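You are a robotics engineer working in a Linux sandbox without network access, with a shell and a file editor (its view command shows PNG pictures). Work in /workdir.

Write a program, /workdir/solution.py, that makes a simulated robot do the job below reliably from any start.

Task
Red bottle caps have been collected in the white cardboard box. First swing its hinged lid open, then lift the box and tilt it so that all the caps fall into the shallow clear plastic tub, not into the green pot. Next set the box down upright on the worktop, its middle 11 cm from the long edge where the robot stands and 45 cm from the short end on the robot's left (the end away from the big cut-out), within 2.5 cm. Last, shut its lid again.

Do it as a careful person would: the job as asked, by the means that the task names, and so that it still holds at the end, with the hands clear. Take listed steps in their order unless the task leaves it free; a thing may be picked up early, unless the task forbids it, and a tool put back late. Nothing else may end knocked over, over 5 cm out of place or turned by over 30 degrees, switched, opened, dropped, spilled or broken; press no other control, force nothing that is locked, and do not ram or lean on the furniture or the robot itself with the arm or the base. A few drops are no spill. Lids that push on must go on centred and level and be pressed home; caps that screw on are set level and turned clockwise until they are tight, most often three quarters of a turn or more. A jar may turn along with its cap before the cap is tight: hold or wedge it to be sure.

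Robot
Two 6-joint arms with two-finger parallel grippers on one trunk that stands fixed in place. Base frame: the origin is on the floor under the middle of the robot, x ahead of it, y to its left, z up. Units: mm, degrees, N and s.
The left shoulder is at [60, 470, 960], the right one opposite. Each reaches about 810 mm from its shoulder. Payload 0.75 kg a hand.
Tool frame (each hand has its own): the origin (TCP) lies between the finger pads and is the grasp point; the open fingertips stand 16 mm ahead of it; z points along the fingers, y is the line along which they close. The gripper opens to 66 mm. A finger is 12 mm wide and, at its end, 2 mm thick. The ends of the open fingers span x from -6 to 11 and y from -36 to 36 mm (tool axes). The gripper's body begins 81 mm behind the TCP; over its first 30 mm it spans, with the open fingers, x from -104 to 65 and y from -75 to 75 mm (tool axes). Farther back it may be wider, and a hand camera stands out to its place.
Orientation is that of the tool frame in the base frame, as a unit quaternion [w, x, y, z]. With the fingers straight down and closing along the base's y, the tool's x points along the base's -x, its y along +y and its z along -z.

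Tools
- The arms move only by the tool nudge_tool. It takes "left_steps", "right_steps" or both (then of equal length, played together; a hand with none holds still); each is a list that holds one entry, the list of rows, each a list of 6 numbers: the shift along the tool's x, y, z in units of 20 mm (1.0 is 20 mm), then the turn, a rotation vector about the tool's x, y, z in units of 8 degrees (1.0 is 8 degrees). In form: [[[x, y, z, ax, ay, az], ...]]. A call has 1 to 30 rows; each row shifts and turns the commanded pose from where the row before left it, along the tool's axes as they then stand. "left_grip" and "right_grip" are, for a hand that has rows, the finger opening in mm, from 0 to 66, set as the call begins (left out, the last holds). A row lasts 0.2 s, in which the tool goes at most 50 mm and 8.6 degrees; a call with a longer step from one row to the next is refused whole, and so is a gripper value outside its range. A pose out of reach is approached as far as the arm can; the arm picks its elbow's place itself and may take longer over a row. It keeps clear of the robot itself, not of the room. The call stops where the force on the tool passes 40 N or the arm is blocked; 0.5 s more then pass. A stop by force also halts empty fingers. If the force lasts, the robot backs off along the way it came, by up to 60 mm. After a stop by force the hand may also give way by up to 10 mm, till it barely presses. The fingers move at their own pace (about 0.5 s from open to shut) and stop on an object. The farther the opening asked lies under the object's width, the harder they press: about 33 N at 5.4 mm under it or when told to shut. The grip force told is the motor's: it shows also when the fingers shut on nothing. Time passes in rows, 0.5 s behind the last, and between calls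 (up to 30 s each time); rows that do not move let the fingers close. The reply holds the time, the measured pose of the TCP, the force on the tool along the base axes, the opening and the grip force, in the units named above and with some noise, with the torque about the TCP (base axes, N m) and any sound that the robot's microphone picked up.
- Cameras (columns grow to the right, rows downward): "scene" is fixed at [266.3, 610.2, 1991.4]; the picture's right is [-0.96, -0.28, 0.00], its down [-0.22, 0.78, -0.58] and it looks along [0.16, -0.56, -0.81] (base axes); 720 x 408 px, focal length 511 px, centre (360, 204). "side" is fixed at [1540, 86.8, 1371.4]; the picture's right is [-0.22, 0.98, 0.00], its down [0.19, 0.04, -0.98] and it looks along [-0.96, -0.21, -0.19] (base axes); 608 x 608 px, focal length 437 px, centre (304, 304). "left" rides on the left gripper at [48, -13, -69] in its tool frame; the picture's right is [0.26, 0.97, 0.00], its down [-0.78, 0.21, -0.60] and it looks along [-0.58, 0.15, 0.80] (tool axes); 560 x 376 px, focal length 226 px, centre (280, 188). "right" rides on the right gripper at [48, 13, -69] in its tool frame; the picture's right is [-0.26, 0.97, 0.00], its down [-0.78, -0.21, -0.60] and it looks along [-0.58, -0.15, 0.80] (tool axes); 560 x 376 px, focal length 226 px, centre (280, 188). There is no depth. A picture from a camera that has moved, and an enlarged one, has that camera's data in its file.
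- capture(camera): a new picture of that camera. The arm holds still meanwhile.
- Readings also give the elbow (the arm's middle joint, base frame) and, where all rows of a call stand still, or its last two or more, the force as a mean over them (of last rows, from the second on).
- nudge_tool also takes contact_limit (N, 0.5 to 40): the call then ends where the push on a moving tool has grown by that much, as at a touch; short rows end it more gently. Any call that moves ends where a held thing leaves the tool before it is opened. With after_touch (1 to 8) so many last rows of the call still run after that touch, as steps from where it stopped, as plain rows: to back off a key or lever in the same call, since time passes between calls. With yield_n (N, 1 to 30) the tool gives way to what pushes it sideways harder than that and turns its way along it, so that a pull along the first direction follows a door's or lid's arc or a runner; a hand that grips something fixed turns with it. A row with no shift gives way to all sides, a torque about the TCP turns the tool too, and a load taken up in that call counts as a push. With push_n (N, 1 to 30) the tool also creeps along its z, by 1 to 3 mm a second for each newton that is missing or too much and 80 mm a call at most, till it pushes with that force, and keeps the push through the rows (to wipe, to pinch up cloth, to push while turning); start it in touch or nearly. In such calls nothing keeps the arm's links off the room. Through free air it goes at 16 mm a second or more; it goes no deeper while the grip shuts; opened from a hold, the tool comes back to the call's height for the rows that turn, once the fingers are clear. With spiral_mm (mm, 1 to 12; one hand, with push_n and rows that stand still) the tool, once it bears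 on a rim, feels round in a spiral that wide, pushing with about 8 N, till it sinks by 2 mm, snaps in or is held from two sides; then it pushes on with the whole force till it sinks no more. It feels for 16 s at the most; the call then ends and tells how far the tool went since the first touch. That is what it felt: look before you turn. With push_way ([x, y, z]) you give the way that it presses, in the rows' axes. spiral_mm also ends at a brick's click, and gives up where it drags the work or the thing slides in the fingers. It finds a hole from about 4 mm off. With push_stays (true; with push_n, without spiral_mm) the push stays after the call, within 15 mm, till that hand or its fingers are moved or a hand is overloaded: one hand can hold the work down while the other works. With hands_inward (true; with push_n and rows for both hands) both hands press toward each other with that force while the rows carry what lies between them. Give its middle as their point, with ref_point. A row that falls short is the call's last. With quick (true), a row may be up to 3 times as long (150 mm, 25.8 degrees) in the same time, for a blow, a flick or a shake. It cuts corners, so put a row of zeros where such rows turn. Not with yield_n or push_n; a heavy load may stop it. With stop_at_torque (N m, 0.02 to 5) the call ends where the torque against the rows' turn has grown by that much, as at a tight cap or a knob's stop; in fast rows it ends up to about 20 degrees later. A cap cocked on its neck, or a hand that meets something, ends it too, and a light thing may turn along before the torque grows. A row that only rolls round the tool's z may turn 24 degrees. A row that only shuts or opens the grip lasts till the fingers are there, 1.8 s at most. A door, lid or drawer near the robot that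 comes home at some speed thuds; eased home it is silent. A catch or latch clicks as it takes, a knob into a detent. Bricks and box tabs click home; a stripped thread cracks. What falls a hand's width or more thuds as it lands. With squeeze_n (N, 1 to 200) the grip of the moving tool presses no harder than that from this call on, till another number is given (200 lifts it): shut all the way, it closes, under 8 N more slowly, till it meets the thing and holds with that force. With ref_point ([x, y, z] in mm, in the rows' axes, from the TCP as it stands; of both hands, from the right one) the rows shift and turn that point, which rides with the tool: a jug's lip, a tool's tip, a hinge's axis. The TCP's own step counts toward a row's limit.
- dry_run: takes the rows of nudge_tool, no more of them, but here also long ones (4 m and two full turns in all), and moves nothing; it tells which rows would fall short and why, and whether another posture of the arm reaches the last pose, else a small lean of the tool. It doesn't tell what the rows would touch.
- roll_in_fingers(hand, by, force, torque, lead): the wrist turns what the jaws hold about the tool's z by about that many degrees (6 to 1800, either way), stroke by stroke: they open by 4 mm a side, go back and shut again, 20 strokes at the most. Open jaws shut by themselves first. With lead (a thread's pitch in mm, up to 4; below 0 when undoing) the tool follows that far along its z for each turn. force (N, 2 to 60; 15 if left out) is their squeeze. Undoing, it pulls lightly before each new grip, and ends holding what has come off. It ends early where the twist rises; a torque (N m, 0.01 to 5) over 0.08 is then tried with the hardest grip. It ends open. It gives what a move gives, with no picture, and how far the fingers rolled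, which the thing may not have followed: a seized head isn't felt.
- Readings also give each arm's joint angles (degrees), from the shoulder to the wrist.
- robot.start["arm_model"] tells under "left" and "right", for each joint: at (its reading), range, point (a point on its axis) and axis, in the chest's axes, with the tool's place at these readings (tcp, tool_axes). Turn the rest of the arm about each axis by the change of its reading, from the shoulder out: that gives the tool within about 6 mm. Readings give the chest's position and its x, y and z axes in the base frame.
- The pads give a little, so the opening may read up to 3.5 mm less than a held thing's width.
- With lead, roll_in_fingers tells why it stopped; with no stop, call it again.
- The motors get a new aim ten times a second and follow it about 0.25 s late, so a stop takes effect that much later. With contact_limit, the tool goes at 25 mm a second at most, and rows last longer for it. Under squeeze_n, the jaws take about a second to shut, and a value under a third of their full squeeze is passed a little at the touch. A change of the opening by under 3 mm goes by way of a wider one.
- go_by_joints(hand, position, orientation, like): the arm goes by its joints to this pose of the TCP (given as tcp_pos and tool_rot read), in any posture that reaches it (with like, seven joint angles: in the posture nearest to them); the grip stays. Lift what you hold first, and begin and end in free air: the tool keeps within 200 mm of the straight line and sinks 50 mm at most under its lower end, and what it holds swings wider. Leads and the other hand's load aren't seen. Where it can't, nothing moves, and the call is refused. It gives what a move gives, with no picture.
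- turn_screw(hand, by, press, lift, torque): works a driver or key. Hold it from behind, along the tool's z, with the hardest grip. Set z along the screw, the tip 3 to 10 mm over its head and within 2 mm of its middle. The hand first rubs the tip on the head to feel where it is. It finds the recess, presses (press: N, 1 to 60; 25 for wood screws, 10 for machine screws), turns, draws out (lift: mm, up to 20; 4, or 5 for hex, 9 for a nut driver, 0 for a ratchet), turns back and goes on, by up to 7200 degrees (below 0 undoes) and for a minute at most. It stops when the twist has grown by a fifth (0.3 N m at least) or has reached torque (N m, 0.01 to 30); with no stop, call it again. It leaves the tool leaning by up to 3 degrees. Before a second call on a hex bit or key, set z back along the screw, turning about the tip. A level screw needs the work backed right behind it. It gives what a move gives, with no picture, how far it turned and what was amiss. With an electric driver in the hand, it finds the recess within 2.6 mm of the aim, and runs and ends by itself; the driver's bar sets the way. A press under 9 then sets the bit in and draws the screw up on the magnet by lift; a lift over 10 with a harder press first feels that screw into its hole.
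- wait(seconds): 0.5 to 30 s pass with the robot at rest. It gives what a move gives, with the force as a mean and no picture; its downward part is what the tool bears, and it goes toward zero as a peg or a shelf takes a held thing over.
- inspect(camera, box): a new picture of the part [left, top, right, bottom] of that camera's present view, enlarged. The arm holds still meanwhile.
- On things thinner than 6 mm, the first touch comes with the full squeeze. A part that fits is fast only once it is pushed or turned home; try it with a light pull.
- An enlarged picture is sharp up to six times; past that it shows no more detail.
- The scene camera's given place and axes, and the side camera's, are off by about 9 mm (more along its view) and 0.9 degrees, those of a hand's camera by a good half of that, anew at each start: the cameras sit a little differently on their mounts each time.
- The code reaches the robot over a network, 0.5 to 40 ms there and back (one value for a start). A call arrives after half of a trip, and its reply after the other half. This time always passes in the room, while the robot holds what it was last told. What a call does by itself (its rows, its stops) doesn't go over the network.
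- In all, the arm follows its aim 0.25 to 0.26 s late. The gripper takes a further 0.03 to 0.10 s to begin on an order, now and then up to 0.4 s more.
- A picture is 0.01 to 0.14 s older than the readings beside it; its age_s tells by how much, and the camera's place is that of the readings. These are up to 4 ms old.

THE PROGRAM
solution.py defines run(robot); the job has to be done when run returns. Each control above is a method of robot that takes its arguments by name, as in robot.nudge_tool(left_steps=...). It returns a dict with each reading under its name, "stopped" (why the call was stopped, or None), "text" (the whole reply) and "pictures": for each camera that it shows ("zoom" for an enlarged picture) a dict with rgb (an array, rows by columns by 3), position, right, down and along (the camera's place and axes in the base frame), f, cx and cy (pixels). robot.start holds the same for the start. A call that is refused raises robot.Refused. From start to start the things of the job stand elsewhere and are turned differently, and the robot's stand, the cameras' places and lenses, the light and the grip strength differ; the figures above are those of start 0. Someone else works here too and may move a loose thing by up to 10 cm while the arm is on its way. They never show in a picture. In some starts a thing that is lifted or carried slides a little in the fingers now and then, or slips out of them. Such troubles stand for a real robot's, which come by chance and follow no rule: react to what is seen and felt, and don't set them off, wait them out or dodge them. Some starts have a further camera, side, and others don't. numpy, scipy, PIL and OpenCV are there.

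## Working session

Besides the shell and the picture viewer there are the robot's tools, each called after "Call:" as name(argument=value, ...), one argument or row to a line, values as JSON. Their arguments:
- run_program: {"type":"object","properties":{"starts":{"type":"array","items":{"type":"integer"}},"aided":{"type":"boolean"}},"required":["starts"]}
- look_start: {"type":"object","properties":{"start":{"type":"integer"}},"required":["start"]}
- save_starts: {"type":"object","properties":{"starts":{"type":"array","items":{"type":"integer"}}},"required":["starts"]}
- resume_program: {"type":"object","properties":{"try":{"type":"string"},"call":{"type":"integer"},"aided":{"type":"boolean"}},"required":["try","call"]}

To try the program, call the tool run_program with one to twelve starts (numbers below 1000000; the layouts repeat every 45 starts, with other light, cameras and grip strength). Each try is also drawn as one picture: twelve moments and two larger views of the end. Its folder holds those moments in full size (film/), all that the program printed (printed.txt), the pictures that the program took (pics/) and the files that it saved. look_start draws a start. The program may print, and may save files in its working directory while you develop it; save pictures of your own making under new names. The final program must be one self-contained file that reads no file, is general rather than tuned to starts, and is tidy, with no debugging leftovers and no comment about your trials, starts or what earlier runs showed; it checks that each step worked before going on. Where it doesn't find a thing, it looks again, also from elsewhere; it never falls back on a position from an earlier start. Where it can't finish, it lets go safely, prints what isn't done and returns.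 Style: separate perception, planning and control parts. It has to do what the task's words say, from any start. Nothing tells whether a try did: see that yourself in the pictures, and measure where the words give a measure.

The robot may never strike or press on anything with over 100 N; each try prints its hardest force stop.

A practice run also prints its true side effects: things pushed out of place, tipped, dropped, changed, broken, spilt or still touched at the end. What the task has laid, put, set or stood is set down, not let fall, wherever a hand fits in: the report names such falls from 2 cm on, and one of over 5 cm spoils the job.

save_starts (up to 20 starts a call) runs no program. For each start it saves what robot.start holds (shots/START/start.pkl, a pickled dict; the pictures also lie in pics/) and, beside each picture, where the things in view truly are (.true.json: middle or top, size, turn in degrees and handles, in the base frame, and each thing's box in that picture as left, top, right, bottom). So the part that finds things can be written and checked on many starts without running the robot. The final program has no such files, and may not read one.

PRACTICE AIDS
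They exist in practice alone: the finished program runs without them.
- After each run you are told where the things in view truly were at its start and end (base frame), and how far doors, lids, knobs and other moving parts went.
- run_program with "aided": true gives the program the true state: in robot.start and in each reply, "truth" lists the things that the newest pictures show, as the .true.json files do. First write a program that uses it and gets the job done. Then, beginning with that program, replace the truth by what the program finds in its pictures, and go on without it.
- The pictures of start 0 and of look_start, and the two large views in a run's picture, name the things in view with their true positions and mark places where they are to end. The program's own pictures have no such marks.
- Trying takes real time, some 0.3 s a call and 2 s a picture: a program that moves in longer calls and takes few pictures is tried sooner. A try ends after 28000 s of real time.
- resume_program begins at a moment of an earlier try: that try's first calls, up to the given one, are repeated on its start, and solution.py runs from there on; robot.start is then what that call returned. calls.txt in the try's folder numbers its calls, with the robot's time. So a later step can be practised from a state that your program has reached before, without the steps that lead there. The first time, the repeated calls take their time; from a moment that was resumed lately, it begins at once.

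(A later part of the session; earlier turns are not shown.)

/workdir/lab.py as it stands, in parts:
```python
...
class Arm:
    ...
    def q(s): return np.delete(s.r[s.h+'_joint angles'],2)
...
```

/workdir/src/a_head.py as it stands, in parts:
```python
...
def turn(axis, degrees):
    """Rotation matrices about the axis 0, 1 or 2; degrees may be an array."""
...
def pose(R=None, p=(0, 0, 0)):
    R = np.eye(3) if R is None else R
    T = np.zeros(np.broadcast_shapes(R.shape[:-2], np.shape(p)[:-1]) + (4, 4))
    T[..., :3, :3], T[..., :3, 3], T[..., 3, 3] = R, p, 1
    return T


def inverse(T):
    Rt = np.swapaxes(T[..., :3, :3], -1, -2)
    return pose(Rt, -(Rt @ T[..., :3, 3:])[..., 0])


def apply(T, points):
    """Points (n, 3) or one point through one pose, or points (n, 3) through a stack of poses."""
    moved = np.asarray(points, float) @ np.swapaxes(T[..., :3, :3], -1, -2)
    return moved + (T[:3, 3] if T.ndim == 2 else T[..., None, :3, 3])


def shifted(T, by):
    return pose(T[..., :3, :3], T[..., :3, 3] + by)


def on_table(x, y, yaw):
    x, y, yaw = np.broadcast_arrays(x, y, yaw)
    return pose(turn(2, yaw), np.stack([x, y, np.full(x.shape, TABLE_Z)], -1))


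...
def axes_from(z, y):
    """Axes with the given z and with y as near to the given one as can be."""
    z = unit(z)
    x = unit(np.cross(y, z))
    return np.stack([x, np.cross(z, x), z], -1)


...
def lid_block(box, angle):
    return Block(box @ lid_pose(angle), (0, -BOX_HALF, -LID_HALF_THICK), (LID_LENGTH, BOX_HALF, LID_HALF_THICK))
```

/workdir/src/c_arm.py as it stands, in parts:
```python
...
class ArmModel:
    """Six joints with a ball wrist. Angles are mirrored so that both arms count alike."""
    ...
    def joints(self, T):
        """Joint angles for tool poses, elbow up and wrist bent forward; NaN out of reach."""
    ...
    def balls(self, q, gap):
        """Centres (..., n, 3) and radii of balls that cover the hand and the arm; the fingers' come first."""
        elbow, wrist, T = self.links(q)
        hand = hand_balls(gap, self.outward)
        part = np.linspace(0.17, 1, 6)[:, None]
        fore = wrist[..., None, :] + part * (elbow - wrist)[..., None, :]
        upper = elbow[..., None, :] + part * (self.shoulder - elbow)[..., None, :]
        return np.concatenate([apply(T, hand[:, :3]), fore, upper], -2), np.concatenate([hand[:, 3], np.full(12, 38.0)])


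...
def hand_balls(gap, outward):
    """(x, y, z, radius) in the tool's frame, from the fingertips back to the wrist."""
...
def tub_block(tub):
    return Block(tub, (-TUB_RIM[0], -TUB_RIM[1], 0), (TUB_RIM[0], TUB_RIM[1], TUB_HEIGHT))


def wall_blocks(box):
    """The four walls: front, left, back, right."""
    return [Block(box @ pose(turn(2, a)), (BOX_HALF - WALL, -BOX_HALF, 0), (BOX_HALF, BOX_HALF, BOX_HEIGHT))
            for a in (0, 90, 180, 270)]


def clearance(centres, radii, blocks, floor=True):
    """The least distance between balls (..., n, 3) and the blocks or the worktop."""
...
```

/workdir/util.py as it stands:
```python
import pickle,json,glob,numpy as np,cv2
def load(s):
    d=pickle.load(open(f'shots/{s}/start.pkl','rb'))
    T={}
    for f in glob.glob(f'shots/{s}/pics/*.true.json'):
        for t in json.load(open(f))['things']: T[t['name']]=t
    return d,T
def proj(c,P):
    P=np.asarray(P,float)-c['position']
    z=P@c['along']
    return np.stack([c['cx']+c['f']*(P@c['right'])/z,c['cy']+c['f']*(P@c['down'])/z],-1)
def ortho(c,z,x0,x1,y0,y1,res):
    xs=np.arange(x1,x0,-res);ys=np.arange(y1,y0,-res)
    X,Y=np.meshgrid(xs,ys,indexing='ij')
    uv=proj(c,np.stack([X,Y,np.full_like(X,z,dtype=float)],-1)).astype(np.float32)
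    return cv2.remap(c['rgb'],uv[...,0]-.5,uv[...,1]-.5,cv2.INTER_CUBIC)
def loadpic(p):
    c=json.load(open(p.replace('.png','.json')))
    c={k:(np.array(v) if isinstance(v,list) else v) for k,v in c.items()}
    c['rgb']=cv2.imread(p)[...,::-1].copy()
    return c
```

View /workdir/start0/pics/000_side.png

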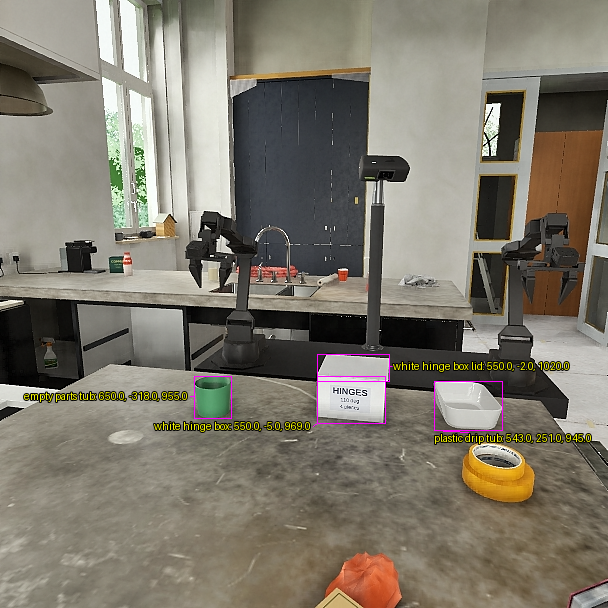

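```bash
cd /workdir && cat tab.py && python3 tab.py | head -50; ls runs runs/012_start1 runs/012_start1/film; cat runs/012_start1/log.txt | cut -c1-220
```

```text
import json,pickle,glob,numpy as np
for s in range(60):
    d=pickle.load(open(f'shots/{s}/start.pkl','rb'))
    T={}
    for f in glob.glob(f'shots/{s}/pics/*.true.json'):
        for t in json.load(open(f))['things']: T[t['name']]=t
    b=T['white hinge box'];l=T['white hinge box lid'];t=T['plastic drip tub'];p=T.get('empty parts tub',{'centre':[0,0]});w=T.get('near worktop back strip',{})
    c=d['pictures']['scene']
    print(s,'box',b['centre'],b['size'],b['yaw'],'piv',l['pivot'],'tub',t['centre'],t['size'],t['yaw'],'pot',p['centre'][:2],'w',w.get('top'),w.get('size'),w.get('yaw'),'side' in d['pictures'],[k for k in T if k not in('white hinge box','white hinge box lid','plastic drip tub','empty parts tub','near worktop back strip')])
for s in range(60):
    d=pickle.load(open(f'shots/{s}/start.pkl','rb'))
    c=d['pictures']['scene']
    print(s,c['position'],c['along'],c['f'],c['rgb'].shape,d['pictures']['left']['f'],d['pictures']['left']['rgb'].shape,d['left_tcp_pos'],d['chest position'], d['pictures']['side']['position'] if 'side' in d['pictures'] else None)
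0 box [550.0, -5.0, 969.0] [150.0, 150.0, 98.0] -179.0 piv [551.0, -80.0, 1020.0] tub [543.0, 251.0, 945.0] [160.0, 120.0, 50.0] 8.0 pot [650.0, -318.0] w [543.0, -155.0, 920.0] [1170.0, 254.0] 90.0 True []
1 box [476.0, -100.0, 969.0] [150.0, 150.0, 98.0] -90.0 piv [551.0, -100.0, 1020.0] tub [391.0, 143.0, 945.0] [160.0, 120.0, 50.0] 173.0 pot [556.0, -420.0] w [393.0, -305.0, 920.0] [1170.0, 254.0] 90.0 True []
2 box [420.0, -135.0, 969.0] [150.0, 150.0, 98.0] -90.0 piv [495.0, -135.0, 1020.0] tub [419.0, 139.0, 945.0] [160.0, 120.0, 50.0] 49.0 pot [500.0, -455.0] w [393.0, -305.0, 920.0] [1170.0, 254.0] 90.0 True []
3 box [420.0, -21.0, 969.0] [150.0, 150.0, 98.0] -90.0 piv [495.0, -21.0, 1020.0] tub [369.0, 161.0, 945.0] [160.0, 120.0, 50.0] -2.0 pot [500.0, -341.0] w [393.0, -305.0, 920.0] [1170.0, 254.0] 90.0 True []
4 box [470.0, -73.0, 969.0] [150.0, 150.0, 98.0] -90.0 piv [545.0, -73.0, 1020.0] tub [410.0, 189.0, 945.0] [160.0, 120.0, 50.0] 64.0 pot [550.0, -393.0] w [443.0, -205.0, 920.0] [1170.0, 254.0] 90.0 True []
5 box [569.0, -200.0, 969.0] [150.0, 150.0, 98.0] -90.0 piv [644.0, -200.0, 1020.0] tub [384.0, 4.0, 945.0] [160.0, 120.0, 50.0] 122.0 pot [649.0, -520.0] w [393.0, -405.0, 920.0] [1170.0, 254.0] 90.0 True []
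6 box [420.0, -7.0, 969.0] [150.0, 150.0, 98.0] -90.0 piv [495.0, -7.0, 1020.0] tub [420.0, 206.0, 945.0] [160.0, 120.0, 50.0] -135.0 pot [500.0, -327.0] w [393.0, -305.0, 920.0] [1170.0, 254.0] 90.0 True []
7 box [420.0, -53.0, 969.0] [150.0, 150.0, 98.0] -90.0 piv [495.0, -53.0, 1020.0] tub [414.0, 126.0, 945.0] [160.0, 120.0, 50.0] 150.0 pot [500.0, -373.0] w [393.0, -305.0, 920.0] [1170.0, 254.0] 90.0 True []
8 box [544.0, 28.0, 969.0] [150.0, 150.0, 98.0] 0.0 piv [544.0, 103.0, 1020.0] tub [403.0, 253.0, 945.0] [160.0, 120.0, 50.0] -118.0 pot [601.0, -270.0] w [443.0, -155.0, 920.0] [1170.0, 254.0] 90.0 True []
9 box [568.0, -200.0, 969.0] [150.0, 150.0, 98.0] -90.0 piv [643.0, -200.0, 1020.0] tub [370.0, 25.0, 945.0] [160.0, 120.0, 50.0] -140.0 pot [648.0, -520.0] w [393.0, -405.0, 920.0] [1170.0, 254.0] 90.0 True []
10 box [574.0, -145.0, 969.0] [150.0, 150.0, 98.0] 180.0 piv [573.0, -220.0, 1020.0] tub [462.0, 46.0, 945.0] [160.0, 120.0, 50.0] 62.0 pot [697.0, -470.0] w [443.0, -355.0, 920.0] [1170.0, 254.0] 90.0 True []
11 box [470.0, -82.0, 969.0] [150.0, 150.0, 98.0] -90.0 piv [545.0, -82.0, 1020.0] tub [492.0, 113.0, 945.0] [160.0, 120.0, 50.0] 137.0 pot [550.0, -402.0] w [443.0, -355.0, 920.0] [1170.0, 254.0] 90.0 True []
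12 box [487.0, -87.0, 969.0] [150.0, 150.0, 98.0] 90.0 piv [412.0, -87.0, 1020.0] tub [417.0, 130.0, 945.0] [160.0, 120.0, 50.0] -76.0 pot [562.0, -420.0] w [393.0, -305.0, 920.0] [1170.0, 254.0] 90.0 True []
13 box [557.0, -56.0, 969.0] [150.0, 150.0, 98.0] 180.0 piv [557.0, -131.0, 1020.0] tub [459.0, 206.0, 945.0] [160.0, 120.0, 50.0] 114.0 pot [600.0, -388.0] w [493.0, -205.0, 920.0] [1170.0, 254.0] 90.0 True []
14 box [525.0, -92.0, 969.0] [150.0, 150.0, 98.0] -1.0 piv [526.0, -17.0, 1020.0] tub [396.0, 161.0, 945.0] [160.0, 120.0, 50.0] -170.0 pot [550.0, -454.0] w [443.0, -255.0, 920.0] [1170.0, 254.0] 90.0 True []
15 box [470.0, -62.0, 969.0] [150.0, 150.0, 98.0] -90.0 piv [545.0, -62.0, 1020.0] tub [386.0, 147.0, 945.0] [160.0, 120.0, 50.0] 3.0 pot [550.0, -382.0] w [443.0, -355.0, 920.0] [1170.0, 254.0] 90.0 True []
16 box [420.0, 44.0, 969.0] [150.0, 150.0, 98.0] -90.0 piv [495.0, 44.0, 1020.0] tub [433.0, 345.0, 945.0] [160.0, 120.0, 50.0] -21.0 pot [500.0, -276.0] w [393.0, -105.0, 920.0] [1170.0, 254.0] 90.0 True ['masking tape roll']
17 box [553.0, -200.0, 969.0] [150.0, 150.0, 98.0] -90.0 piv [628.0, -200.0, 1020.0] tub [431.0, -10.0, 945.0] [160.0, 120.0, 50.0] 68.0 pot [633.0, -520.0] w [393.0, -405.0, 920.0] [1170.0, 254.0] 90.0 True []
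18 box [464.0, -158.0, 969.0] [150.0, 150.0, 98.0] 89.0 piv [389.0, -157.0, 1020.0] tub [438.0, 234.0, 945.0] [160.0, 120.0, 50.0] 67.0 pot [600.0, -380.0] w None None None True []
19 box [470.0, -96.0, 969.0] [150.0, 150.0, 98.0] -90.0 piv [545.0, -96.0, 1020.0] tub [383.0, 144.0, 945.0] [160.0, 120.0, 50.0] -105.0 pot [550.0, -416.0] w [443.0, -255.0, 920.0] [1170.0, 254.0] 90.0 True []
20 box [520.0, -150.0, 969.0] [150.0, 150.0, 98.0] -90.0 piv [595.0, -150.0, 1020.0] tub [426.0, 188.0, 945.0] [160.0, 120.0, 50.0] 12.0 pot [600.0, -470.0] w None None None True []
21 box [482.0, 94.0, 969.0] [150.0, 150.0, 98.0] -89.0 piv [557.0, 95.0, 1020.0] tub [442.0, 295.0, 945.0] [160.0, 120.0, 50.0] -12.0 pot [600.0, -239.0] w [493.0, -155.0, 920.0] [1170.0, 254.0] 90.0 True []
22 box [470.0, 49.0, 969.0] [150.0, 150.0, 98.0] -90.0 piv [545.0, 49.0, 1020.0] tub [520.0, 237.0, 945.0] [160.0, 120.0, 50.0] 114.0 pot [550.0, -271.0] w [443.0, -105.0, 920.0] [1170.0, 254.0] 90.0 True []
23 box [420.0, -74.0, 969.0] [150.0, 150.0, 98.0] -90.0 piv [495.0, -74.0, 1020.0] tub [329.0, 194.0, 945.0] [160.0, 120.0, 50.0] -80.0 pot [500.0, -394.0] w [393.0, -205.0, 920.0] [1170.0, 254.0] 90.0 True []
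24 box [396.0, -34.0, 969.0] [150.0, 150.0, 98.0] -91.0 piv [471.0, -35.0, 1020.0] tub [372.0, 190.0, 945.0] [160.0, 120.0, 50.0] 58.0 pot [500.0, -363.0] w [393.0, -305.0, 920.0] [1170.0, 254.0] 90.0 True []
25 box [559.0, -200.0, 969.0] [150.0, 150.0, 98.0] -90.0 piv [634.0, -200.0, 1020.0] tub [422.0, 115.0, 945.0] [160.0, 120.0, 50.0] 118.0 pot [639.0, -520.0] w [393.0, -405.0, 920.0] [1170.0, 254.0] 90.0 True []
26 box [420.0, 34.0, 969.0] [150.0, 150.0, 98.0] -90.0 piv [495.0, 34.0, 1020.0] tub [380.0, 207.0, 945.0] [160.0, 120.0, 50.0] 5.0 pot [500.0, -286.0] w [393.0, -305.0, 920.0] [1170.0, 254.0] 90.0 True []
27 box [470.0, 36.0, 969.0] [150.0, 150.0, 98.0] -90.0 piv [545.0, 36.0, 1020.0] tub [462.0, 234.0, 945.0] [160.0, 120.0, 50.0] -34.0 pot [550.0, -284.0] w [443.0, -205.0, 920.0] [1170.0, 254.0] 90.0 True []
28 box [518.0, -114.0, 969.0] [150.0, 150.0, 98.0] 180.0 piv [518.0, -189.0, 1020.0] tub [577.0, 185.0, 945.0] [160.0, 120.0, 50.0] 177.0 pot [662.0, -420.0] w [593.0, -305.0, 920.0] [1170.0, 254.0] 90.0 True []
29 box [559.0, -200.0, 969.0] [150.0, 150.0, 98.0] -90.0 piv [634.0, -200.0, 1020.0] tub [392.0, 87.0, 945.0] [160.0, 120.0, 50.0] 28.0 pot [639.0, -520.0] w [393.0, -405.0, 920.0] [1170.0, 254.0] 90.0 True []
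30 box [520.0, 149.0, 969.0] [150.0, 150.0, 98.0] -90.0 piv [595.0, 149.0, 1020.0] tub [493.0, 333.0, 945.0] [160.0, 120.0, 50.0] 73.0 pot [0, 0] w [493.0, -155.0, 920.0] [1170.0, 254.0] 90.0 True []
31 box [420.0, -102.0, 969.0] [150.0, 150.0, 98.0] -90.0 piv [495.0, -102.0, 1020.0] tub [376.0, 145.0, 945.0] [160.0, 120.0, 50.0] 179.0 pot [500.0, -422.0] w [393.0, -405.0, 920.0] [1170.0, 254.0] 90.0 True []
32 box [360.0, 72.0, 969.0] [150.0, 150.0, 98.0] 90.0 piv [285.0, 72.0, 1020.0] tub [459.0, 285.0, 945.0] [160.0, 120.0, 50.0] -20.0 pot [470.0, -270.0] w [393.0, -155.0, 920.0] [1170.0, 254.0] 90.0 True ['masking tape roll']
33 box [470.0, -103.0, 969.0] [150.0, 150.0, 98.0] -90.0 piv [545.0, -103.0, 1020.0] tub [412.0, 179.0, 945.0] [160.0, 120.0, 50.0] 148.0 pot [550.0, -423.0] w [443.0, -355.0, 920.0] [1170.0, 254.0] 90.0 True []
34 box [475.0, -91.0, 969.0] [150.0, 150.0, 98.0] -180.0 piv [475.0, -166.0, 1020.0] tub [412.0, 149.0, 945.0] [160.0, 120.0, 50.0] 45.0 pot [542.0, -420.0] w [393.0, -305.0, 920.0] [1170.0, 254.0] 90.0 True []
35 box [396.0, -162.0, 969.0] [150.0, 150.0, 98.0] -91.0 piv [471.0, -163.0, 1020.0] tub [369.0, 153.0, 945.0] [160.0, 120.0, 50.0] -90.0 pot [500.0, -494.0] w [393.0, -305.0, 920.0] [1170.0, 254.0] 90.0 True []
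36 box [470.0, -92.0, 969.0] [150.0, 150.0, 98.0] -90.0 piv [545.0, -92.0, 1020.0] tub [491.0, 168.0, 945.0] [160.0, 120.0, 50.0] -133.0 pot [550.0, -412.0] w [443.0, -355.0, 920.0] [1170.0, 254.0] 90.0 True []
37 box [420.0, -158.0, 969.0] [150.0, 150.0, 98.0] -90.0 piv [495.0, -158.0, 1020.0] tub [455.0, 112.0, 945.0] [160.0, 120.0, 50.0] 75.0 pot [500.0, -478.0] w [393.0, -305.0, 920.0] [1170.0, 254.0] 90.0 True []
38 box [520.0, -76.0, 969.0] [150.0, 150.0, 98.0] -90.0 piv [595.0, -76.0, 1020.0] tub [431.0, 239.0, 945.0] [160.0, 120.0, 50.0] 57.0 pot [600.0, -396.0] w [493.0, -205.0, 920.0] [1170.0, 254.0] 90.0 True []
39 box [440.0, -129.0, 969.0] [150.0, 150.0, 98.0] -91.0 piv [515.0, -130.0, 1020.0] tub [456.0, 289.0, 945.0] [160.0, 120.0, 50.0] 102.0 pot [600.0, -366.0] w [493.0, -205.0, 920.0] [1170.0, 254.0] 90.0 True []
40 box [470.0, -40.0, 969.0] [150.0, 150.0, 98.0] -90.0 piv [545.0, -40.0, 1020.0] tub [446.0, 154.0, 945.0] [160.0, 120.0, 50.0] -87.0 pot [550.0, -360.0] w [443.0, -355.0, 920.0] [1170.0, 254.0] 90.0 True []
41 box [470.0, -40.0, 969.0] [150.0, 150.0, 98.0] -90.0 piv [545.0, -40.0, 1020.0] tub [507.0, 151.0, 945.0] [160.0, 120.0, 50.0] -63.0 pot [550.0, -360.0] w [443.0, -355.0, 920.0] [1170.0, 254.0] 90.0 True []
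42 box [503.0, -39.0, 969.0] [150.0, 150.0, 98.0] 90.0 piv [428.0, -38.0, 1020.0] tub [469.0, 280.0, 945.0] [160.0, 120.0, 50.0] -97.0 pot [585.0, -370.0] w [443.0, -255.0, 920.0] [1170.0, 254.0] 90.0 True []
43 box [501.0, 76.0, 969.0] [150.0, 150.0, 98.0] 90.0 piv [426.0, 76.0, 1020.0] tub [535.0, 284.0, 945.0] [160.0, 120.0, 50.0] -130.0 pot [0, 0] w [493.0, -105.0, 920.0] [1170.0, 254.0] 90.0 True []
44 box [520.0, -200.0, 969.0] [150.0, 150.0, 98.0] -90.0 piv [595.0, -200.0, 1020.0] tub [371.0, -16.0, 945.0] [160.0, 120.0, 50.0] 30.0 pot [600.0, -520.0] w [393.0, -405.0, 920.0] [1170.0, 254.0] 90.0 True []
45 box [550.0, -5.0, 969.0] [150.0, 150.0, 98.0] -179.0 piv [551.0, -80.0, 1020.0] tub [543.0, 251.0, 945.0] [160.0, 120.0, 50.0] 8.0 pot [650.0, -318.0] w [543.0, -155.0, 920.0] [1170.0, 254.0] 90.0 True []
46 box [476.0, -100.0, 969.0] [150.0, 150.0, 98.0] -90.0 piv [551.0, -100.0, 1020.0] tub [391.0, 143.0, 945.0] [160.0, 120.0, 50.0] 173.0 pot [556.0, -420.0] w [393.0, -305.0, 920.0] [1170.0, 254.0] 90.0 True []
47 box [420.0, -135.0, 969.0] [150.0, 150.0, 98.0] -90.0 piv [495.0, -135.0, 1020.0] tub [419.0, 139.0, 945.0] [160.0, 120.0, 50.0] 49.0 pot [500.0, -455.0] w [393.0, -305.0, 920.0] [1170.0, 254.0] 90.0 True []
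48 box [420.0, -21.0, 969.0] [150.0, 150.0, 98.0] -90.0 piv [495.0, -21.0, 1020.0] tub [369.0, 161.0, 945.0] [160.0, 120.0, 50.0] -2.0 pot [500.0, -341.0] w [393.0, -305.0, 920.0] [1170.0, 254.0] 90.0 True []
49 box [470.0, -73.0, 969.0] [150.0, 150.0, 98.0] -90.0 piv [545.0, -73.0, 1020.0] tub [410.0, 189.0, 945.0] [160.0, 120.0, 50.0] 64.0 pot [550.0, -393.0] w [443.0, -205.0, 920.0] [1170.0, 254.0] 90.0 True []
runs:
002_start1
005_start3
006_start8
007_start5
008_start18
009_start1
010_start1
011_start1
011_start12
011_start3
011_start8
012_start1

runs/012_start1:
calls.txt
film
film.png
log.txt
pics
printed.txt
solution.py

runs/012_start1/film:
00_0s.png
01_6s.png
02_6s.png
03_13s.png
04_13s.png
05_19s.png
06_19s.png
07_28s.png
08_28s.png
09_36s.png
10_36s.png
11_36s.png
pre t 4.6 p [ 356. -131. 1051.] err [-0.8 -1.  -0.3] [-0.1  0.1 -0.7] F [-0.5, 0.7, 5.7] gap 0.0 25.7 q [ 69.   2. 108. -66.  60.  99.]  
   true err [-1.7 -1.6  0.9]
pre2 t 5.8 p [ 380. -136.  991.] err [-0.3 -0.7  1.4] [-0.1 -0.1 -0. ] F [-1.2, 2.5, 5.7] gap 0.0 25.9 q [ 66.   9. 113. -75.  54. 111.]  
   true err [-0.2 -2.3  2.6]
touch t 6.9 p [ 403. -137.  991.] err [-1.8 -3.4 -2.2] [-0.8  0.1 -0.1] F [-6.2, -11.1, 0.7] gap 0.0 25.8 q [ 63.  10. 111. -76.  52. 110.]  
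   true err [-0.6 -2.5  2.7]
    [481.0, -100.0, 969.0] -90.0 0 lid -0.0
[0, 5, 10] t 8.7 p [ 407. -134. 1032.] err [ -1.3   1.6 -18. ] [-2.2  0.8  0.1] F [0.9, 1.2, -8.2] gap 0.0 25.6 q [ 62.   7. 107. -70.  52. 100.]  
   true err [-2.1 -2.   1.4]
    [484.0, -100.0, 969.0] -90.0 0 lid 10.0
[15, 20, 30] t 10.7 p [ 427. -131. 1075.] err [ -2.3   2.2 -17.1] [-2.5  0.9  0.1] F [-1.5, 1.7, -6.8] gap 0.0 25.7 q [ 59.   6.  99. -63.  52.  88.]  
   true err [-4.1 -1.6  2.3]
    [488.0, -99.0, 969.0] -90.0 0 lid 27.8
[40, 50, 60] t 13.1 p [ 480. -127. 1120.] err [-3.6  0.8 -2.9] [-0.8  0.3  0. ] F [-9.4, -11.8, -5.1] gap 0.0 26.3 q [ 52.  10.  85. -54.  50.  72.]  
   true err [-3.6  0.2  2.1]
    [497.0, -99.0, 969.0] -90.0 0 lid 52.7
[70, 80, 90] t 15.4 p [ 545. -127. 1134.] err [-2.5  0.3 -3.6] [-0.9  0.3 -0. ] F [-12.7, -11.6, -5.5] gap 0.0 25.3 q [ 46.  18.  71. -46.  48.  60.]  
   true err [-2.7 -0.4  2. ]
    [497.0, -99.0, 969.0] -90.0 0 lid 80.8
[100, 110, 120] t 17.6 p [ 602. -128. 1117.] err [-2.7  1.4 -5. ] [-0.8  0.5 -0.1] F [-17.7, -12.7, -5.5] gap 0.0 25.8 q [ 41.  27.  60. -41.  45.  54.]  
   true err [-2.9  0.7  1.2]
    [497.0, -99.0, 969.0] -90.0 0 lid 109.1
[130, 140, 148] t 19.4 p [ 640. -131. 1086.] err [-2.2  1.   1.3] [-0.3  0.   0.3] F [-1.5, 0.5, 4.7] gap 0.0 25.7 q [ 38.  33.  56. -42.  41.  54.]  
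   true err [-1.8 -0.2  8.4]
    [497.0, -99.0, 969.0] -90.0 0 lid 137.6
away t 21.6 p [ 443. -121. 1193.] err [  4.1   8.3 -13.2] [-1.7  0.9  0.1] F [11.1, 13.6, 5.1] gap 0.0 25.5 q [ 57.   6.  76. -48.  61.  62.]  
   true err [-1.7 -0.6  4.4]
 t 29.1 p [ 420. -184. 1180.] err [  2.5   4.  -10.1] [-1.6  0.8  0.4] F [11.2, 8.3, 7.3] gap 66.0 0.0 q [ 32. -13. 100.  25.  36. 142.]  
   true err [-4.6 -1.5  6.1]
[{'name': 'white hinge box lid', 'centre': [639.0, -98.0, 1059.0], 'handles': [[704.0, -98.0, 1096.0]], 'moves': 'turns', 'axis': [-0.01, 1.0, 0.0], 'pivot': [572.0, -99.0, 1020.0], 'now': 149.9, 'shut_open': [0.0, 150.0
 t 35.6 p [ 288. -461. 1167.] err [ 2.6 -0.3 -3.4] [0.3 1.2 0.1] F [2.4, 1.1, -7.1] gap 66.0 0.0 q [ -4. -21.  91.   7. 111.  -6.]  
   true err [-6.  -1.3  6.9]
[{'name': 'white hinge box lid', 'centre': [639.0, -98.0, 1059.0], 'handles': [[704.0, -98.0, 1096.0]], 'moves': 'turns', 'axis': [-0.01, 1.0, 0.0], 'pivot': [572.0, -99.0, 1020.0], 'now': 149.9, 'shut_open': [0.0, 150.0
```

```bash
cd /workdir && cat > t6.py <<'EOF'
import time,functools,sys,collections
from util import load
exec(''.join(open(f'src/{f}.py').read() for f in('a_head','b_see','c_arm')))
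np.set_printoptions(suppress=True,linewidth=200,precision=0)
def flipq(q):
    o=q.copy();o[...,3]=(q[...,3]+360)%360-180;o[...,5]=(q[...,5]+360)%360-180;o[...,4]=-q[...,4];return o
def ease(m,q):
    low,high=m.limits[:,0]+[60,40,20,9,8,9],m.limits[:,1]-[60,2,25,9,5,9]
    return np.nan_to_num(np.minimum(np.minimum(q-low,high-q).min(-1),np.abs(q[...,4])-12),nan=-99.)
def pease(m,q):
    jump=np.nan_to_num(np.abs(np.diff(q,axis=-2)),nan=999.).max((-1,-2),initial=0.)
    return np.where(jump<60,ease(m,q).min(-1),-99.)
def grips(outward,depth=20):
    walls,ch=wall_blocks(np.eye(4)),[]
    for wall,along,lean,flip in itertools.product((0,1,3),(-45,-22,0,22,45),range(-60,61,10),(1,-1)):
        z=np.array([0,np.sin(np.radians(lean)),-np.cos(np.radians(lean))])
        g=pose(turn(2,90*wall))@pose(axes_from(z,(flip,0,0)),(BOX_HALF-WALL/2,along,BOX_HEIGHT-depth))
        b=hand_balls(40,outward);c=apply(g,b[:,:3])
        room=clearance(c,b[:,3],walls+[lid_block(np.eye(4),a) for a in(150,135)],floor=False)
        if room>5 and (c[:,2]-b[:,3]).min()>10: ch.append((g,wall,along,lean,flip,room))
    return ch
TI=np.array([78.,92,106,120,132])
def pours(psi,beta):
    R=turn(2,beta[:,None]+0*TI)@turn(1,TI)@turn(2,-psi)
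    lip=np.array([BOX_HALF,np.sign(psi)*BOX_HALF,BOX_HEIGHT])
    p=-(R@lip)+UP*(TUB_HEIGHT+np.interp(TI,(78,92),(35,15)))[:,None]
    return pose(R,p)
if __name__=='__main__':
  for s in map(int,sys.argv[1:]):
    d,T=load(s);B,U=T['white hinge box'],T['plastic drip tub']
    box=on_table(*B['centre'][:2],B['yaw']-90);tub=on_table(*U['centre'][:2],U['yaw'])
    print('start',s,B['centre'],B['yaw'],U['centre'])
    for h in HANDS:
        m=ArmModel(h,d)
        for g,wall,along,lean,flip,room in grips(m.outward):
            q0=m.joints(shifted(box@g,UP*np.array([[0.],[40],[80]])))
            if max(pease(m,q0),pease(m,flipq(q0)))<0: continue
            c,r=m.balls(q0[0],40)
            if clearance(c,r,[tub_block(tub)])<8: continue
            res=[]
            for psi in(-70,-50,-30,30,50,70):
                beta=np.arange(0.,360,10);P=shifted(pours(psi,beta),tub[:3,3]);q=m.joints(P@g)
                c,r=m.balls(q,3);room=clearance(c,r,[tub_block(tub)]).min(-1)
                for br,f in(('+',lambda q:q),('-',flipq)):
                    e=np.minimum(pease(m,f(q)),pease(m,f(q0)))
                    # tilt along the joint path
                    t=np.linspace(0,1,8)[:,None,None];mid=f(q0)[-1]*(1-t)+f(q)[:,0]*t
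                    Bm=m.tcp(np.nan_to_num(mid))@inverse(g);tilt=np.degrees(np.arccos(Bm[...,2,2].clip(-1,1))).max(0)
                    ok=(e>0)&(room>-15)&(tilt<82)
                    if ok.any(): i=np.argmax(np.where(ok,np.minimum(e,15)+np.minimum(room,15),-99));res.append(f'{psi}{br}:n{ok.sum()} b{beta[i]:.0f} e{e[i]:.0f} r{room[i]:.0f}')
            print(' ',h[0],'w',wall,'al',along,'ln',lean,'fl',flip,q0[0],' | '.join(res))
EOF
python3 t6.py 1 | cut -c1-230
```

```text
start 1 [476.0, -100.0, 969.0] -90.0 [391.0, 143.0, 945.0]
```

```bash
cd /workdir && cat > t7.py <<'EOF'
from t6 import *
d,T=load(1);m=ArmModel('left',d)
print(m.limits)
for depth in(16,20,26,32):
    G=grips(1,depth);print(depth,len(G),[(g[1:5],round(g[5])) for g in G if g[1]==0][:40])
EOF
python3 t7.py
```

```text
[[-175.  175.]
 [-104.   70.]
 [   2.  178.]
 [-175.  175.]
 [-105.  126.]
 [-175.  175.]]
16 192 [((0, -45, -40, -1), 5), ((0, -45, -30, 1), 11), ((0, -45, -30, -1), 14), ((0, -45, -20, 1), 14), ((0, -45, -20, -1), 14), ((0, -45, -10, 1), 14), ((0, -45, -10, -1), 13), ((0, -45, 0, 1), 14), ((0, -45, 0, -1), 10), ((0, -45, 10, 1), 11), ((0, -45, 10, -1), 7), ((0, -45, 20, 1), 7), ((0, -22, -60, -1), 8), ((0, -22, -50, -1), 14), ((0, -22, -40, -1), 14), ((0, -22, -30, 1), 11), ((0, -22, -30, -1), 14), ((0, -22, -20, 1), 14), ((0, -22, -20, -1), 14), ((0, -22, -10, 1), 14), ((0, -22, -10, -1), 14), ((0, -22, 0, 1), 14), ((0, -22, 0, -1), 14), ((0, -22, 10, 1), 14), ((0, -22, 10, -1), 14), ((0, -22, 20, 1), 14), ((0, -22, 20, -1), 14), ((0, -22, 30, 1), 14), ((0, -22, 30, -1), 11), ((0, -22, 40, 1), 8), ((0, -22, 40, -1), 5), ((0, 0, -50, -1), 8), ((0, 0, -40, -1), 14), ((0, 0, -30, 1), 10), ((0, 0, -30, -1), 14), ((0, 0, -20, 1), 14), ((0, 0, -20, -1), 14), ((0, 0, -10, 1), 14), ((0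, 0, -10, -1), 14), ((0, 0, 0, 1), 14)]
20 170 [((0, -45, -30, 1), 7), ((0, -45, -30, -1), 14), ((0, -45, -20, 1), 14), ((0, -45, -20, -1), 14), ((0, -45, -10, 1), 14), ((0, -45, -10, -1), 13), ((0, -45, 0, 1), 14), ((0, -45, 0, -1), 10), ((0, -45, 10, 1), 9), ((0, -45, 10, -1), 6), ((0, -22, -50, -1), 14), ((0, -22, -40, -1), 14), ((0, -22, -30, 1), 7), ((0, -22, -30, -1), 14), ((0, -22, -20, 1), 14), ((0, -22, -20, -1), 14), ((0, -22, -10, 1), 14), ((0, -22, -10, -1), 14), ((0, -22, 0, 1), 14), ((0, -22, 0, -1), 14), ((0, -22, 10, 1), 14), ((0, -22, 10, -1), 14), ((0, -22, 20, 1), 14), ((0, -22, 20, -1), 14), ((0, -22, 30, 1), 13), ((0, -22, 30, -1), 10), ((0, 0, -50, -1), 6), ((0, 0, -40, -1), 14), ((0, 0, -30, 1), 6), ((0, 0, -30, -1), 14), ((0, 0, -20, 1), 14), ((0, 0, -20, -1), 14), ((0, 0, -10, 1), 14), ((0, 0, -10, -1), 14), ((0, 0, 0, 1), 14), ((0, 0, 0, -1), 14), ((0, 0, 10, 1), 14), ((0, 0, 10, -1), 14), ((0, 0, 20, 1), 14), ((0, 0, 20, -1), 14)]
26 133 [((0, -45, -30, -1), 12), ((0, -45, -20, 1), 14), ((0, -45, -20, -1), 14), ((0, -45, -10, 1), 14), ((0, -45, -10, -1), 13), ((0, -45, 0, 1), 11), ((0, -45, 0, -1), 7), ((0, -22, -50, -1), 14), ((0, -22, -40, -1), 14), ((0, -22, -30, -1), 14), ((0, -22, -20, 1), 14), ((0, -22, -20, -1), 14), ((0, -22, -10, 1), 14), ((0, -22, -10, -1), 14), ((0, -22, 0, 1), 14), ((0, -22, 0, -1), 14), ((0, -22, 10, 1), 14), ((0, -22, 10, -1), 14), ((0, -22, 20, 1), 14), ((0, -22, 20, -1), 14), ((0, -22, 30, 1), 8), ((0, 0, -40, -1), 12), ((0, 0, -30, -1), 14), ((0, 0, -20, 1), 12), ((0, 0, -20, -1), 14), ((0, 0, -10, 1), 14), ((0, 0, -10, -1), 14), ((0, 0, 0, 1), 14), ((0, 0, 0, -1), 14), ((0, 0, 10, 1), 14), ((0, 0, 10, -1), 14), ((0, 0, 20, 1), 14), ((0, 0, 20, -1), 14), ((0, 0, 30, 1), 14), ((0, 0, 40, 1), 12), ((0, 22, -30, -1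), 8), ((0, 22, -20, 1), 14), ((0, 22, -20, -1), 14), ((0, 22, -10, 1), 14), ((0, 22, -10, -1), 14)]
32 120 [((0, -45, -30, -1), 8), ((0, -45, -20, 1), 9), ((0, -45, -20, -1), 14), ((0, -45, -10, 1), 14), ((0, -45, -10, -1), 11), ((0, -45, 0, 1), 8), ((0, -22, -50, -1), 8), ((0, -22, -40, -1), 13), ((0, -22, -30, -1), 14), ((0, -22, -20, 1), 9), ((0, -22, -20, -1), 14), ((0, -22, -10, 1), 14), ((0, -22, -10, -1), 14), ((0, -22, 0, 1), 14), ((0, -22, 0, -1), 14), ((0, -22, 10, 1), 14), ((0, -22, 10, -1), 14), ((0, -22, 20, 1), 13), ((0, -22, 20, -1), 9), ((0, 0, -40, -1), 10), ((0, 0, -30, -1), 14), ((0, 0, -20, 1), 6), ((0, 0, -20, -1), 14), ((0, 0, -10, 1), 14), ((0, 0, -10, -1), 14), ((0, 0, 0, 1), 14), ((0, 0, 0, -1), 14), ((0, 0, 10, 1), 14), ((0, 0, 10, -1), 14), ((0, 0, 20, 1), 14), ((0, 0, 20, -1), 9), ((0, 0, 30, 1), 14), ((0, 0, 40, 1), 10), ((0, 22, -20, 1), 9), ((0, 22, -20, -1), 13), ((0, 22, -10, 1), 14), ((0, 22, -10, -1), 14), ((0, 22, 0, 1), 14), ((0, 22, 0, -1), 14), ((0, 22, 10, 1), 14)]
```

```bash
cd /workdir && python3 - <<'EOF'
s=open('src/c_arm.py').read()
s=s.replace("upper = elbow[..., None, :] + part * (self.shoulder - elbow)[..., None, :]","upper = elbow[..., None, :] + 0.6 * part * (self.shoulder - elbow)[..., None, :]")
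open('src/c_arm.py','w').write(s)
EOF
python3 t6.py 1 | cut -c1-250 | awk 'NR%3==1'
```

```text
start 1 [476.0, -100.0, 969.0] -90.0 [391.0, 143.0, 945.0]
  r w 0 al -45 ln -20 fl 1 [ 45.  27.  66.  15.  73. -47.] 
  r w 0 al -45 ln -10 fl -1 [ 48.  33.  55.   7.  85. 138.] 
  r w 0 al -22 ln -30 fl 1 [ 40.  19.  81.  26.  62. -58.] 
  r w 0 al -22 ln -20 fl -1 [ 43.  23.  72.  15.  71. 130.] -70+:n1 b250 e7 r-4
  r w 0 al 0 ln -50 fl -1 [32. 13. 99. 56. 52. 92.] -50+:n3 b170 e17 r29 | -30+:n4 b210 e12 r29
  r w 0 al 0 ln -30 fl -1 [ 38.  16.  85.  27.  62. 119.] -50+:n2 b170 e10 r5 | -30+:n3 b230 e15 r-12
  r w 0 al 0 ln -10 fl 1 [ 44.  25.  68.   7.  81. -46.] 
  r w 0 al 0 ln 0 fl -1 [ 47.  31.  57.   0.  92. 137.] 
  r w 0 al 22 ln -20 fl 1 [ 39.  17.  81.  16.  70. -55.] 
  r w 0 al 22 ln -10 fl -1 [ 42.  21.  73.   8.  79. 131.] -70+:n1 b200 e9 r-1
  r w 0 al 45 ln -10 fl 1 [ 40.  18.  78.   8.  78. -51.] -70+:n2 b210 e13 r-10
  r w 0 al 45 ln 0 fl -1 [ 43.  23.  70.   0.  87. 133.] -70+:n1 b200 e9 r-11
  r w 1 al -45 ln -10 fl 1 [  36.   30.   59.    6.   99. -143.] 
  r w 1 al -45 ln 0 fl -1 [39. 24. 69.  0. 88. 39.] -50+:n3 b200 e17 r3
  r w 1 al -22 ln 0 fl 1 [  37.   28.   62.    0.   90. -143.] -30+:n5 b180 e13 r-6
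  r w 1 al -22 ln 10 fl -1 [40. 22. 72. -6. 78. 40.] -50+:n4 b190 e19 r-0
  r w 1 al -22 ln 30 fl 1 [  45.   13.   90.  -25.   57. -125.] -70+:n1 b190 e1 r14 | -70-:n2 b180 e8 r14
  r w 1 al 0 ln 0 fl -1 [35. 32. 54.  0. 93. 35.] -30+:n4 b190 e3 r8
  r w 1 al 0 ln 20 fl 1 [  40.   20.   77.  -14.   68. -136.] -50+:n3 b180 e14 r0
  r w 1 al 0 ln 30 fl -1 [ 43.  16.  86. -24.  58.  52.] -70+:n1 b190 e2 r20 | -50+:n3 b170 e10 r-5 | -50-:n6 b170 e7 r-5
  r w 1 al 22 ln 10 fl 1 [  36.   30.   60.   -6.   83. -143.] -30+:n4 b180 e14 r2
  r w 1 al 22 ln 20 fl -1 [ 39.  24.  71. -13.  70.  42.] -50+:n2 b190 e9 r11 | -30+:n5 b170 e13 r-14
  r w 1 al 22 ln 40 fl 1 [  44.   16.   90.  -36.   49. -118.] -50+:n1 b160 e6 r5 | -50-:n6 b170 e14 r5
  r w 1 al 45 ln 20 fl -1 [ 37.  28.  65. -13.  72.  39.] -30+:n4 b180 e13 r1
  r w 3 al -22 ln -50 fl -1 [  57.   37.   60.  -48.   61. -107.] 50+:n3 b260 e11 r10
  l w 0 al 0 ln 50 fl 1 [ -51.   41.   54.  -39.   50. -125.] 30+:n8 b110 e13 r24 | 50+:n13 b100 e13 r44 | 70+:n17 b80 e13 r55
```

```bash
cd /workdir && cat > t8.py <<'EOF'
import pickle
from t6 import *
np.set_printoptions(precision=2)
for s in (1,3,8,12):
    d=pickle.load(open(f'runs/011_start{s}/data.pkl','rb'))
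    for hand in HANDS:
        m=ArmModel(hand,d['start']);rows=[];prev=None
        for h,C,r,pic in d['views']:
            if h!=hand: continue
            w,x,y,z=r[h+'_tool_rot'];M=pose(Rotation.from_quat([x,y,z,w]).as_matrix(),r[h+'_tcp_pos'])
            qr=np.delete(r[h+'_joint angles'],2)*m.signs;qc=m.joints(C)
            if prev is not None: rows.append(np.r_[np.linalg.norm(m.tcp(qr)[:3,3]-M[:3,3]),qc[1],qc[1]+qc[2],(qc-prev)[:3],(m.joints(M)-qc)])
            prev=qc
        rows=np.array(rows)
        print(s,hand,'fk err',rows[:,0].max())
        if s in(1,8) and hand=='right': print(rows[np.argsort(rows[:,4])][:,1:])
print(r.keys());print(r['text'])
EOF
python3 t8.py
```

```text
1 right fk err 0.7123503391134727
[[ -6.47  98.62  -6.78 -26.99  58.22   0.35   1.84  -0.61  -0.2    0.81   0.18]
 [  3.21  81.84  -4.75 -21.15  17.96   0.53   1.63   0.06  -0.86  -0.22   0.15]
 [ -5.11  90.37  26.16 -17.5   22.96   0.24   1.66  -0.3   -0.61   0.72   0.84]
 [  6.14  78.28   1.67 -15.49  11.93   0.12   1.66   0.14  -0.36   0.17   0.23]
 [ 16.69  85.37 -25.57  -3.2   18.14   0.3    1.84  -0.06  -0.8   -0.06   0.4 ]
 [  0.19  89.75 -18.55  -3.02  10.93   0.38   1.51  -0.23  -0.97   0.14   0.14]
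 [ -4.75  98.72  12.66   1.72  -1.62   0.06  -0.14   0.57  -0.09  -0.07  -0.36]
 [ 20.52  67.39  38.37   3.83 -21.81   0.26   0.36  -0.19  -0.36   0.36   0.02]
 [ 11.57  86.75   5.66   5.21 -11.4    0.18  -0.1    0.7   -0.11   0.1    0.45]
 [  6.36  92.94   4.82  11.1  -16.88   0.03  -0.11   0.62   0.13  -0.09   0.29]
 [ 24.36  85.02 -17.91  12.79 -14.52   0.41   0.19   0.15  -0.73   0.64   0.46]
 [ 19.89  70.43  -9.47  13.76 -21.61   0.38   0.14   0.11  -0.97   0.27  -0.05]
 [ 21.63  81.84  -2.66  26.74 -35.26   0.33   0.32   0.07  -0.68   0.27  -0.23]]
1 left fk err 1.0288205420711232
3 right fk err 1.2524433227178404
3 left fk err 0.940757304683411
8 right fk err 1.032731838105096
[[ 24.41  85.86  -4.   -15.29  21.52   0.25   2.37  -0.25  -0.85  -0.13   0.29]
 [  8.07 102.21 -10.03 -13.82  38.3    0.42   1.93  -0.41  -0.88  -0.21   0.48]
 [ 23.46  86.01  23.06 -10.27  23.01   0.08   2.79  -0.91   0.04   0.75  -0.09]
 [ 16.25  80.58  -2.73  -8.16   2.88   0.27   2.21  -0.42  -0.48   0.09   0.27]
 [ 18.82  86.04 -25.62  -4.64   4.66   0.2    2.24  -0.38  -0.97   0.16   0.19]
 [ 13.1   95.88 -19.03  -3.15  18.45   0.32   1.91  -0.21  -0.91  -0.01   0.41]
 [ 21.88  77.73  19.29   1.21 -14.49   0.12   0.3    0.51  -0.88  -0.23  -0.24]
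 [ 30.31  70.02  -0.65   1.25 -10.07   0.39   0.88  -0.59  -0.04   0.25  -0.54]
 [ 33.73  73.27  -0.08   7.78 -26.68   0.07   0.33   0.25  -0.4   -0.06   0.26]
 [ 39.7   79.63  -5.13   9.4    0.21   0.26   1.11  -1.19  -0.45   0.77  -0.4 ]
 [ 25.95  92.16  11.28  12.84 -16.56  -0.07   0.31   0.51   0.03  -0.02  -0.71]
 [ 36.13  75.45  19.62  17.31 -27.9    0.05   0.87  -0.57  -0.18   0.25  -0.04]
 [ 29.06  78.84  22.08  20.99 -44.36  -0.03   0.61  -0.12  -0.03   0.44  -0.08]]
8 left fk err 0.7452502102912748
12 right fk err 0.8884941730588813
12 left fk err 1.1048044174465301
dict_keys(['left_tcp_pos', 'left_tool_rot', 'left_force', 'left_mean force', 'left_wrist_torque', 'left_finger_gap', 'left_finger_force', 'left_joint angles', 'left_elbow'])Traceback (most recent call last):
  File "/workdir/t8.py", line 17, in <module>
    print(r.keys());print(r['text'])
                          ~^^^^^^^^
KeyError: 'text'
```

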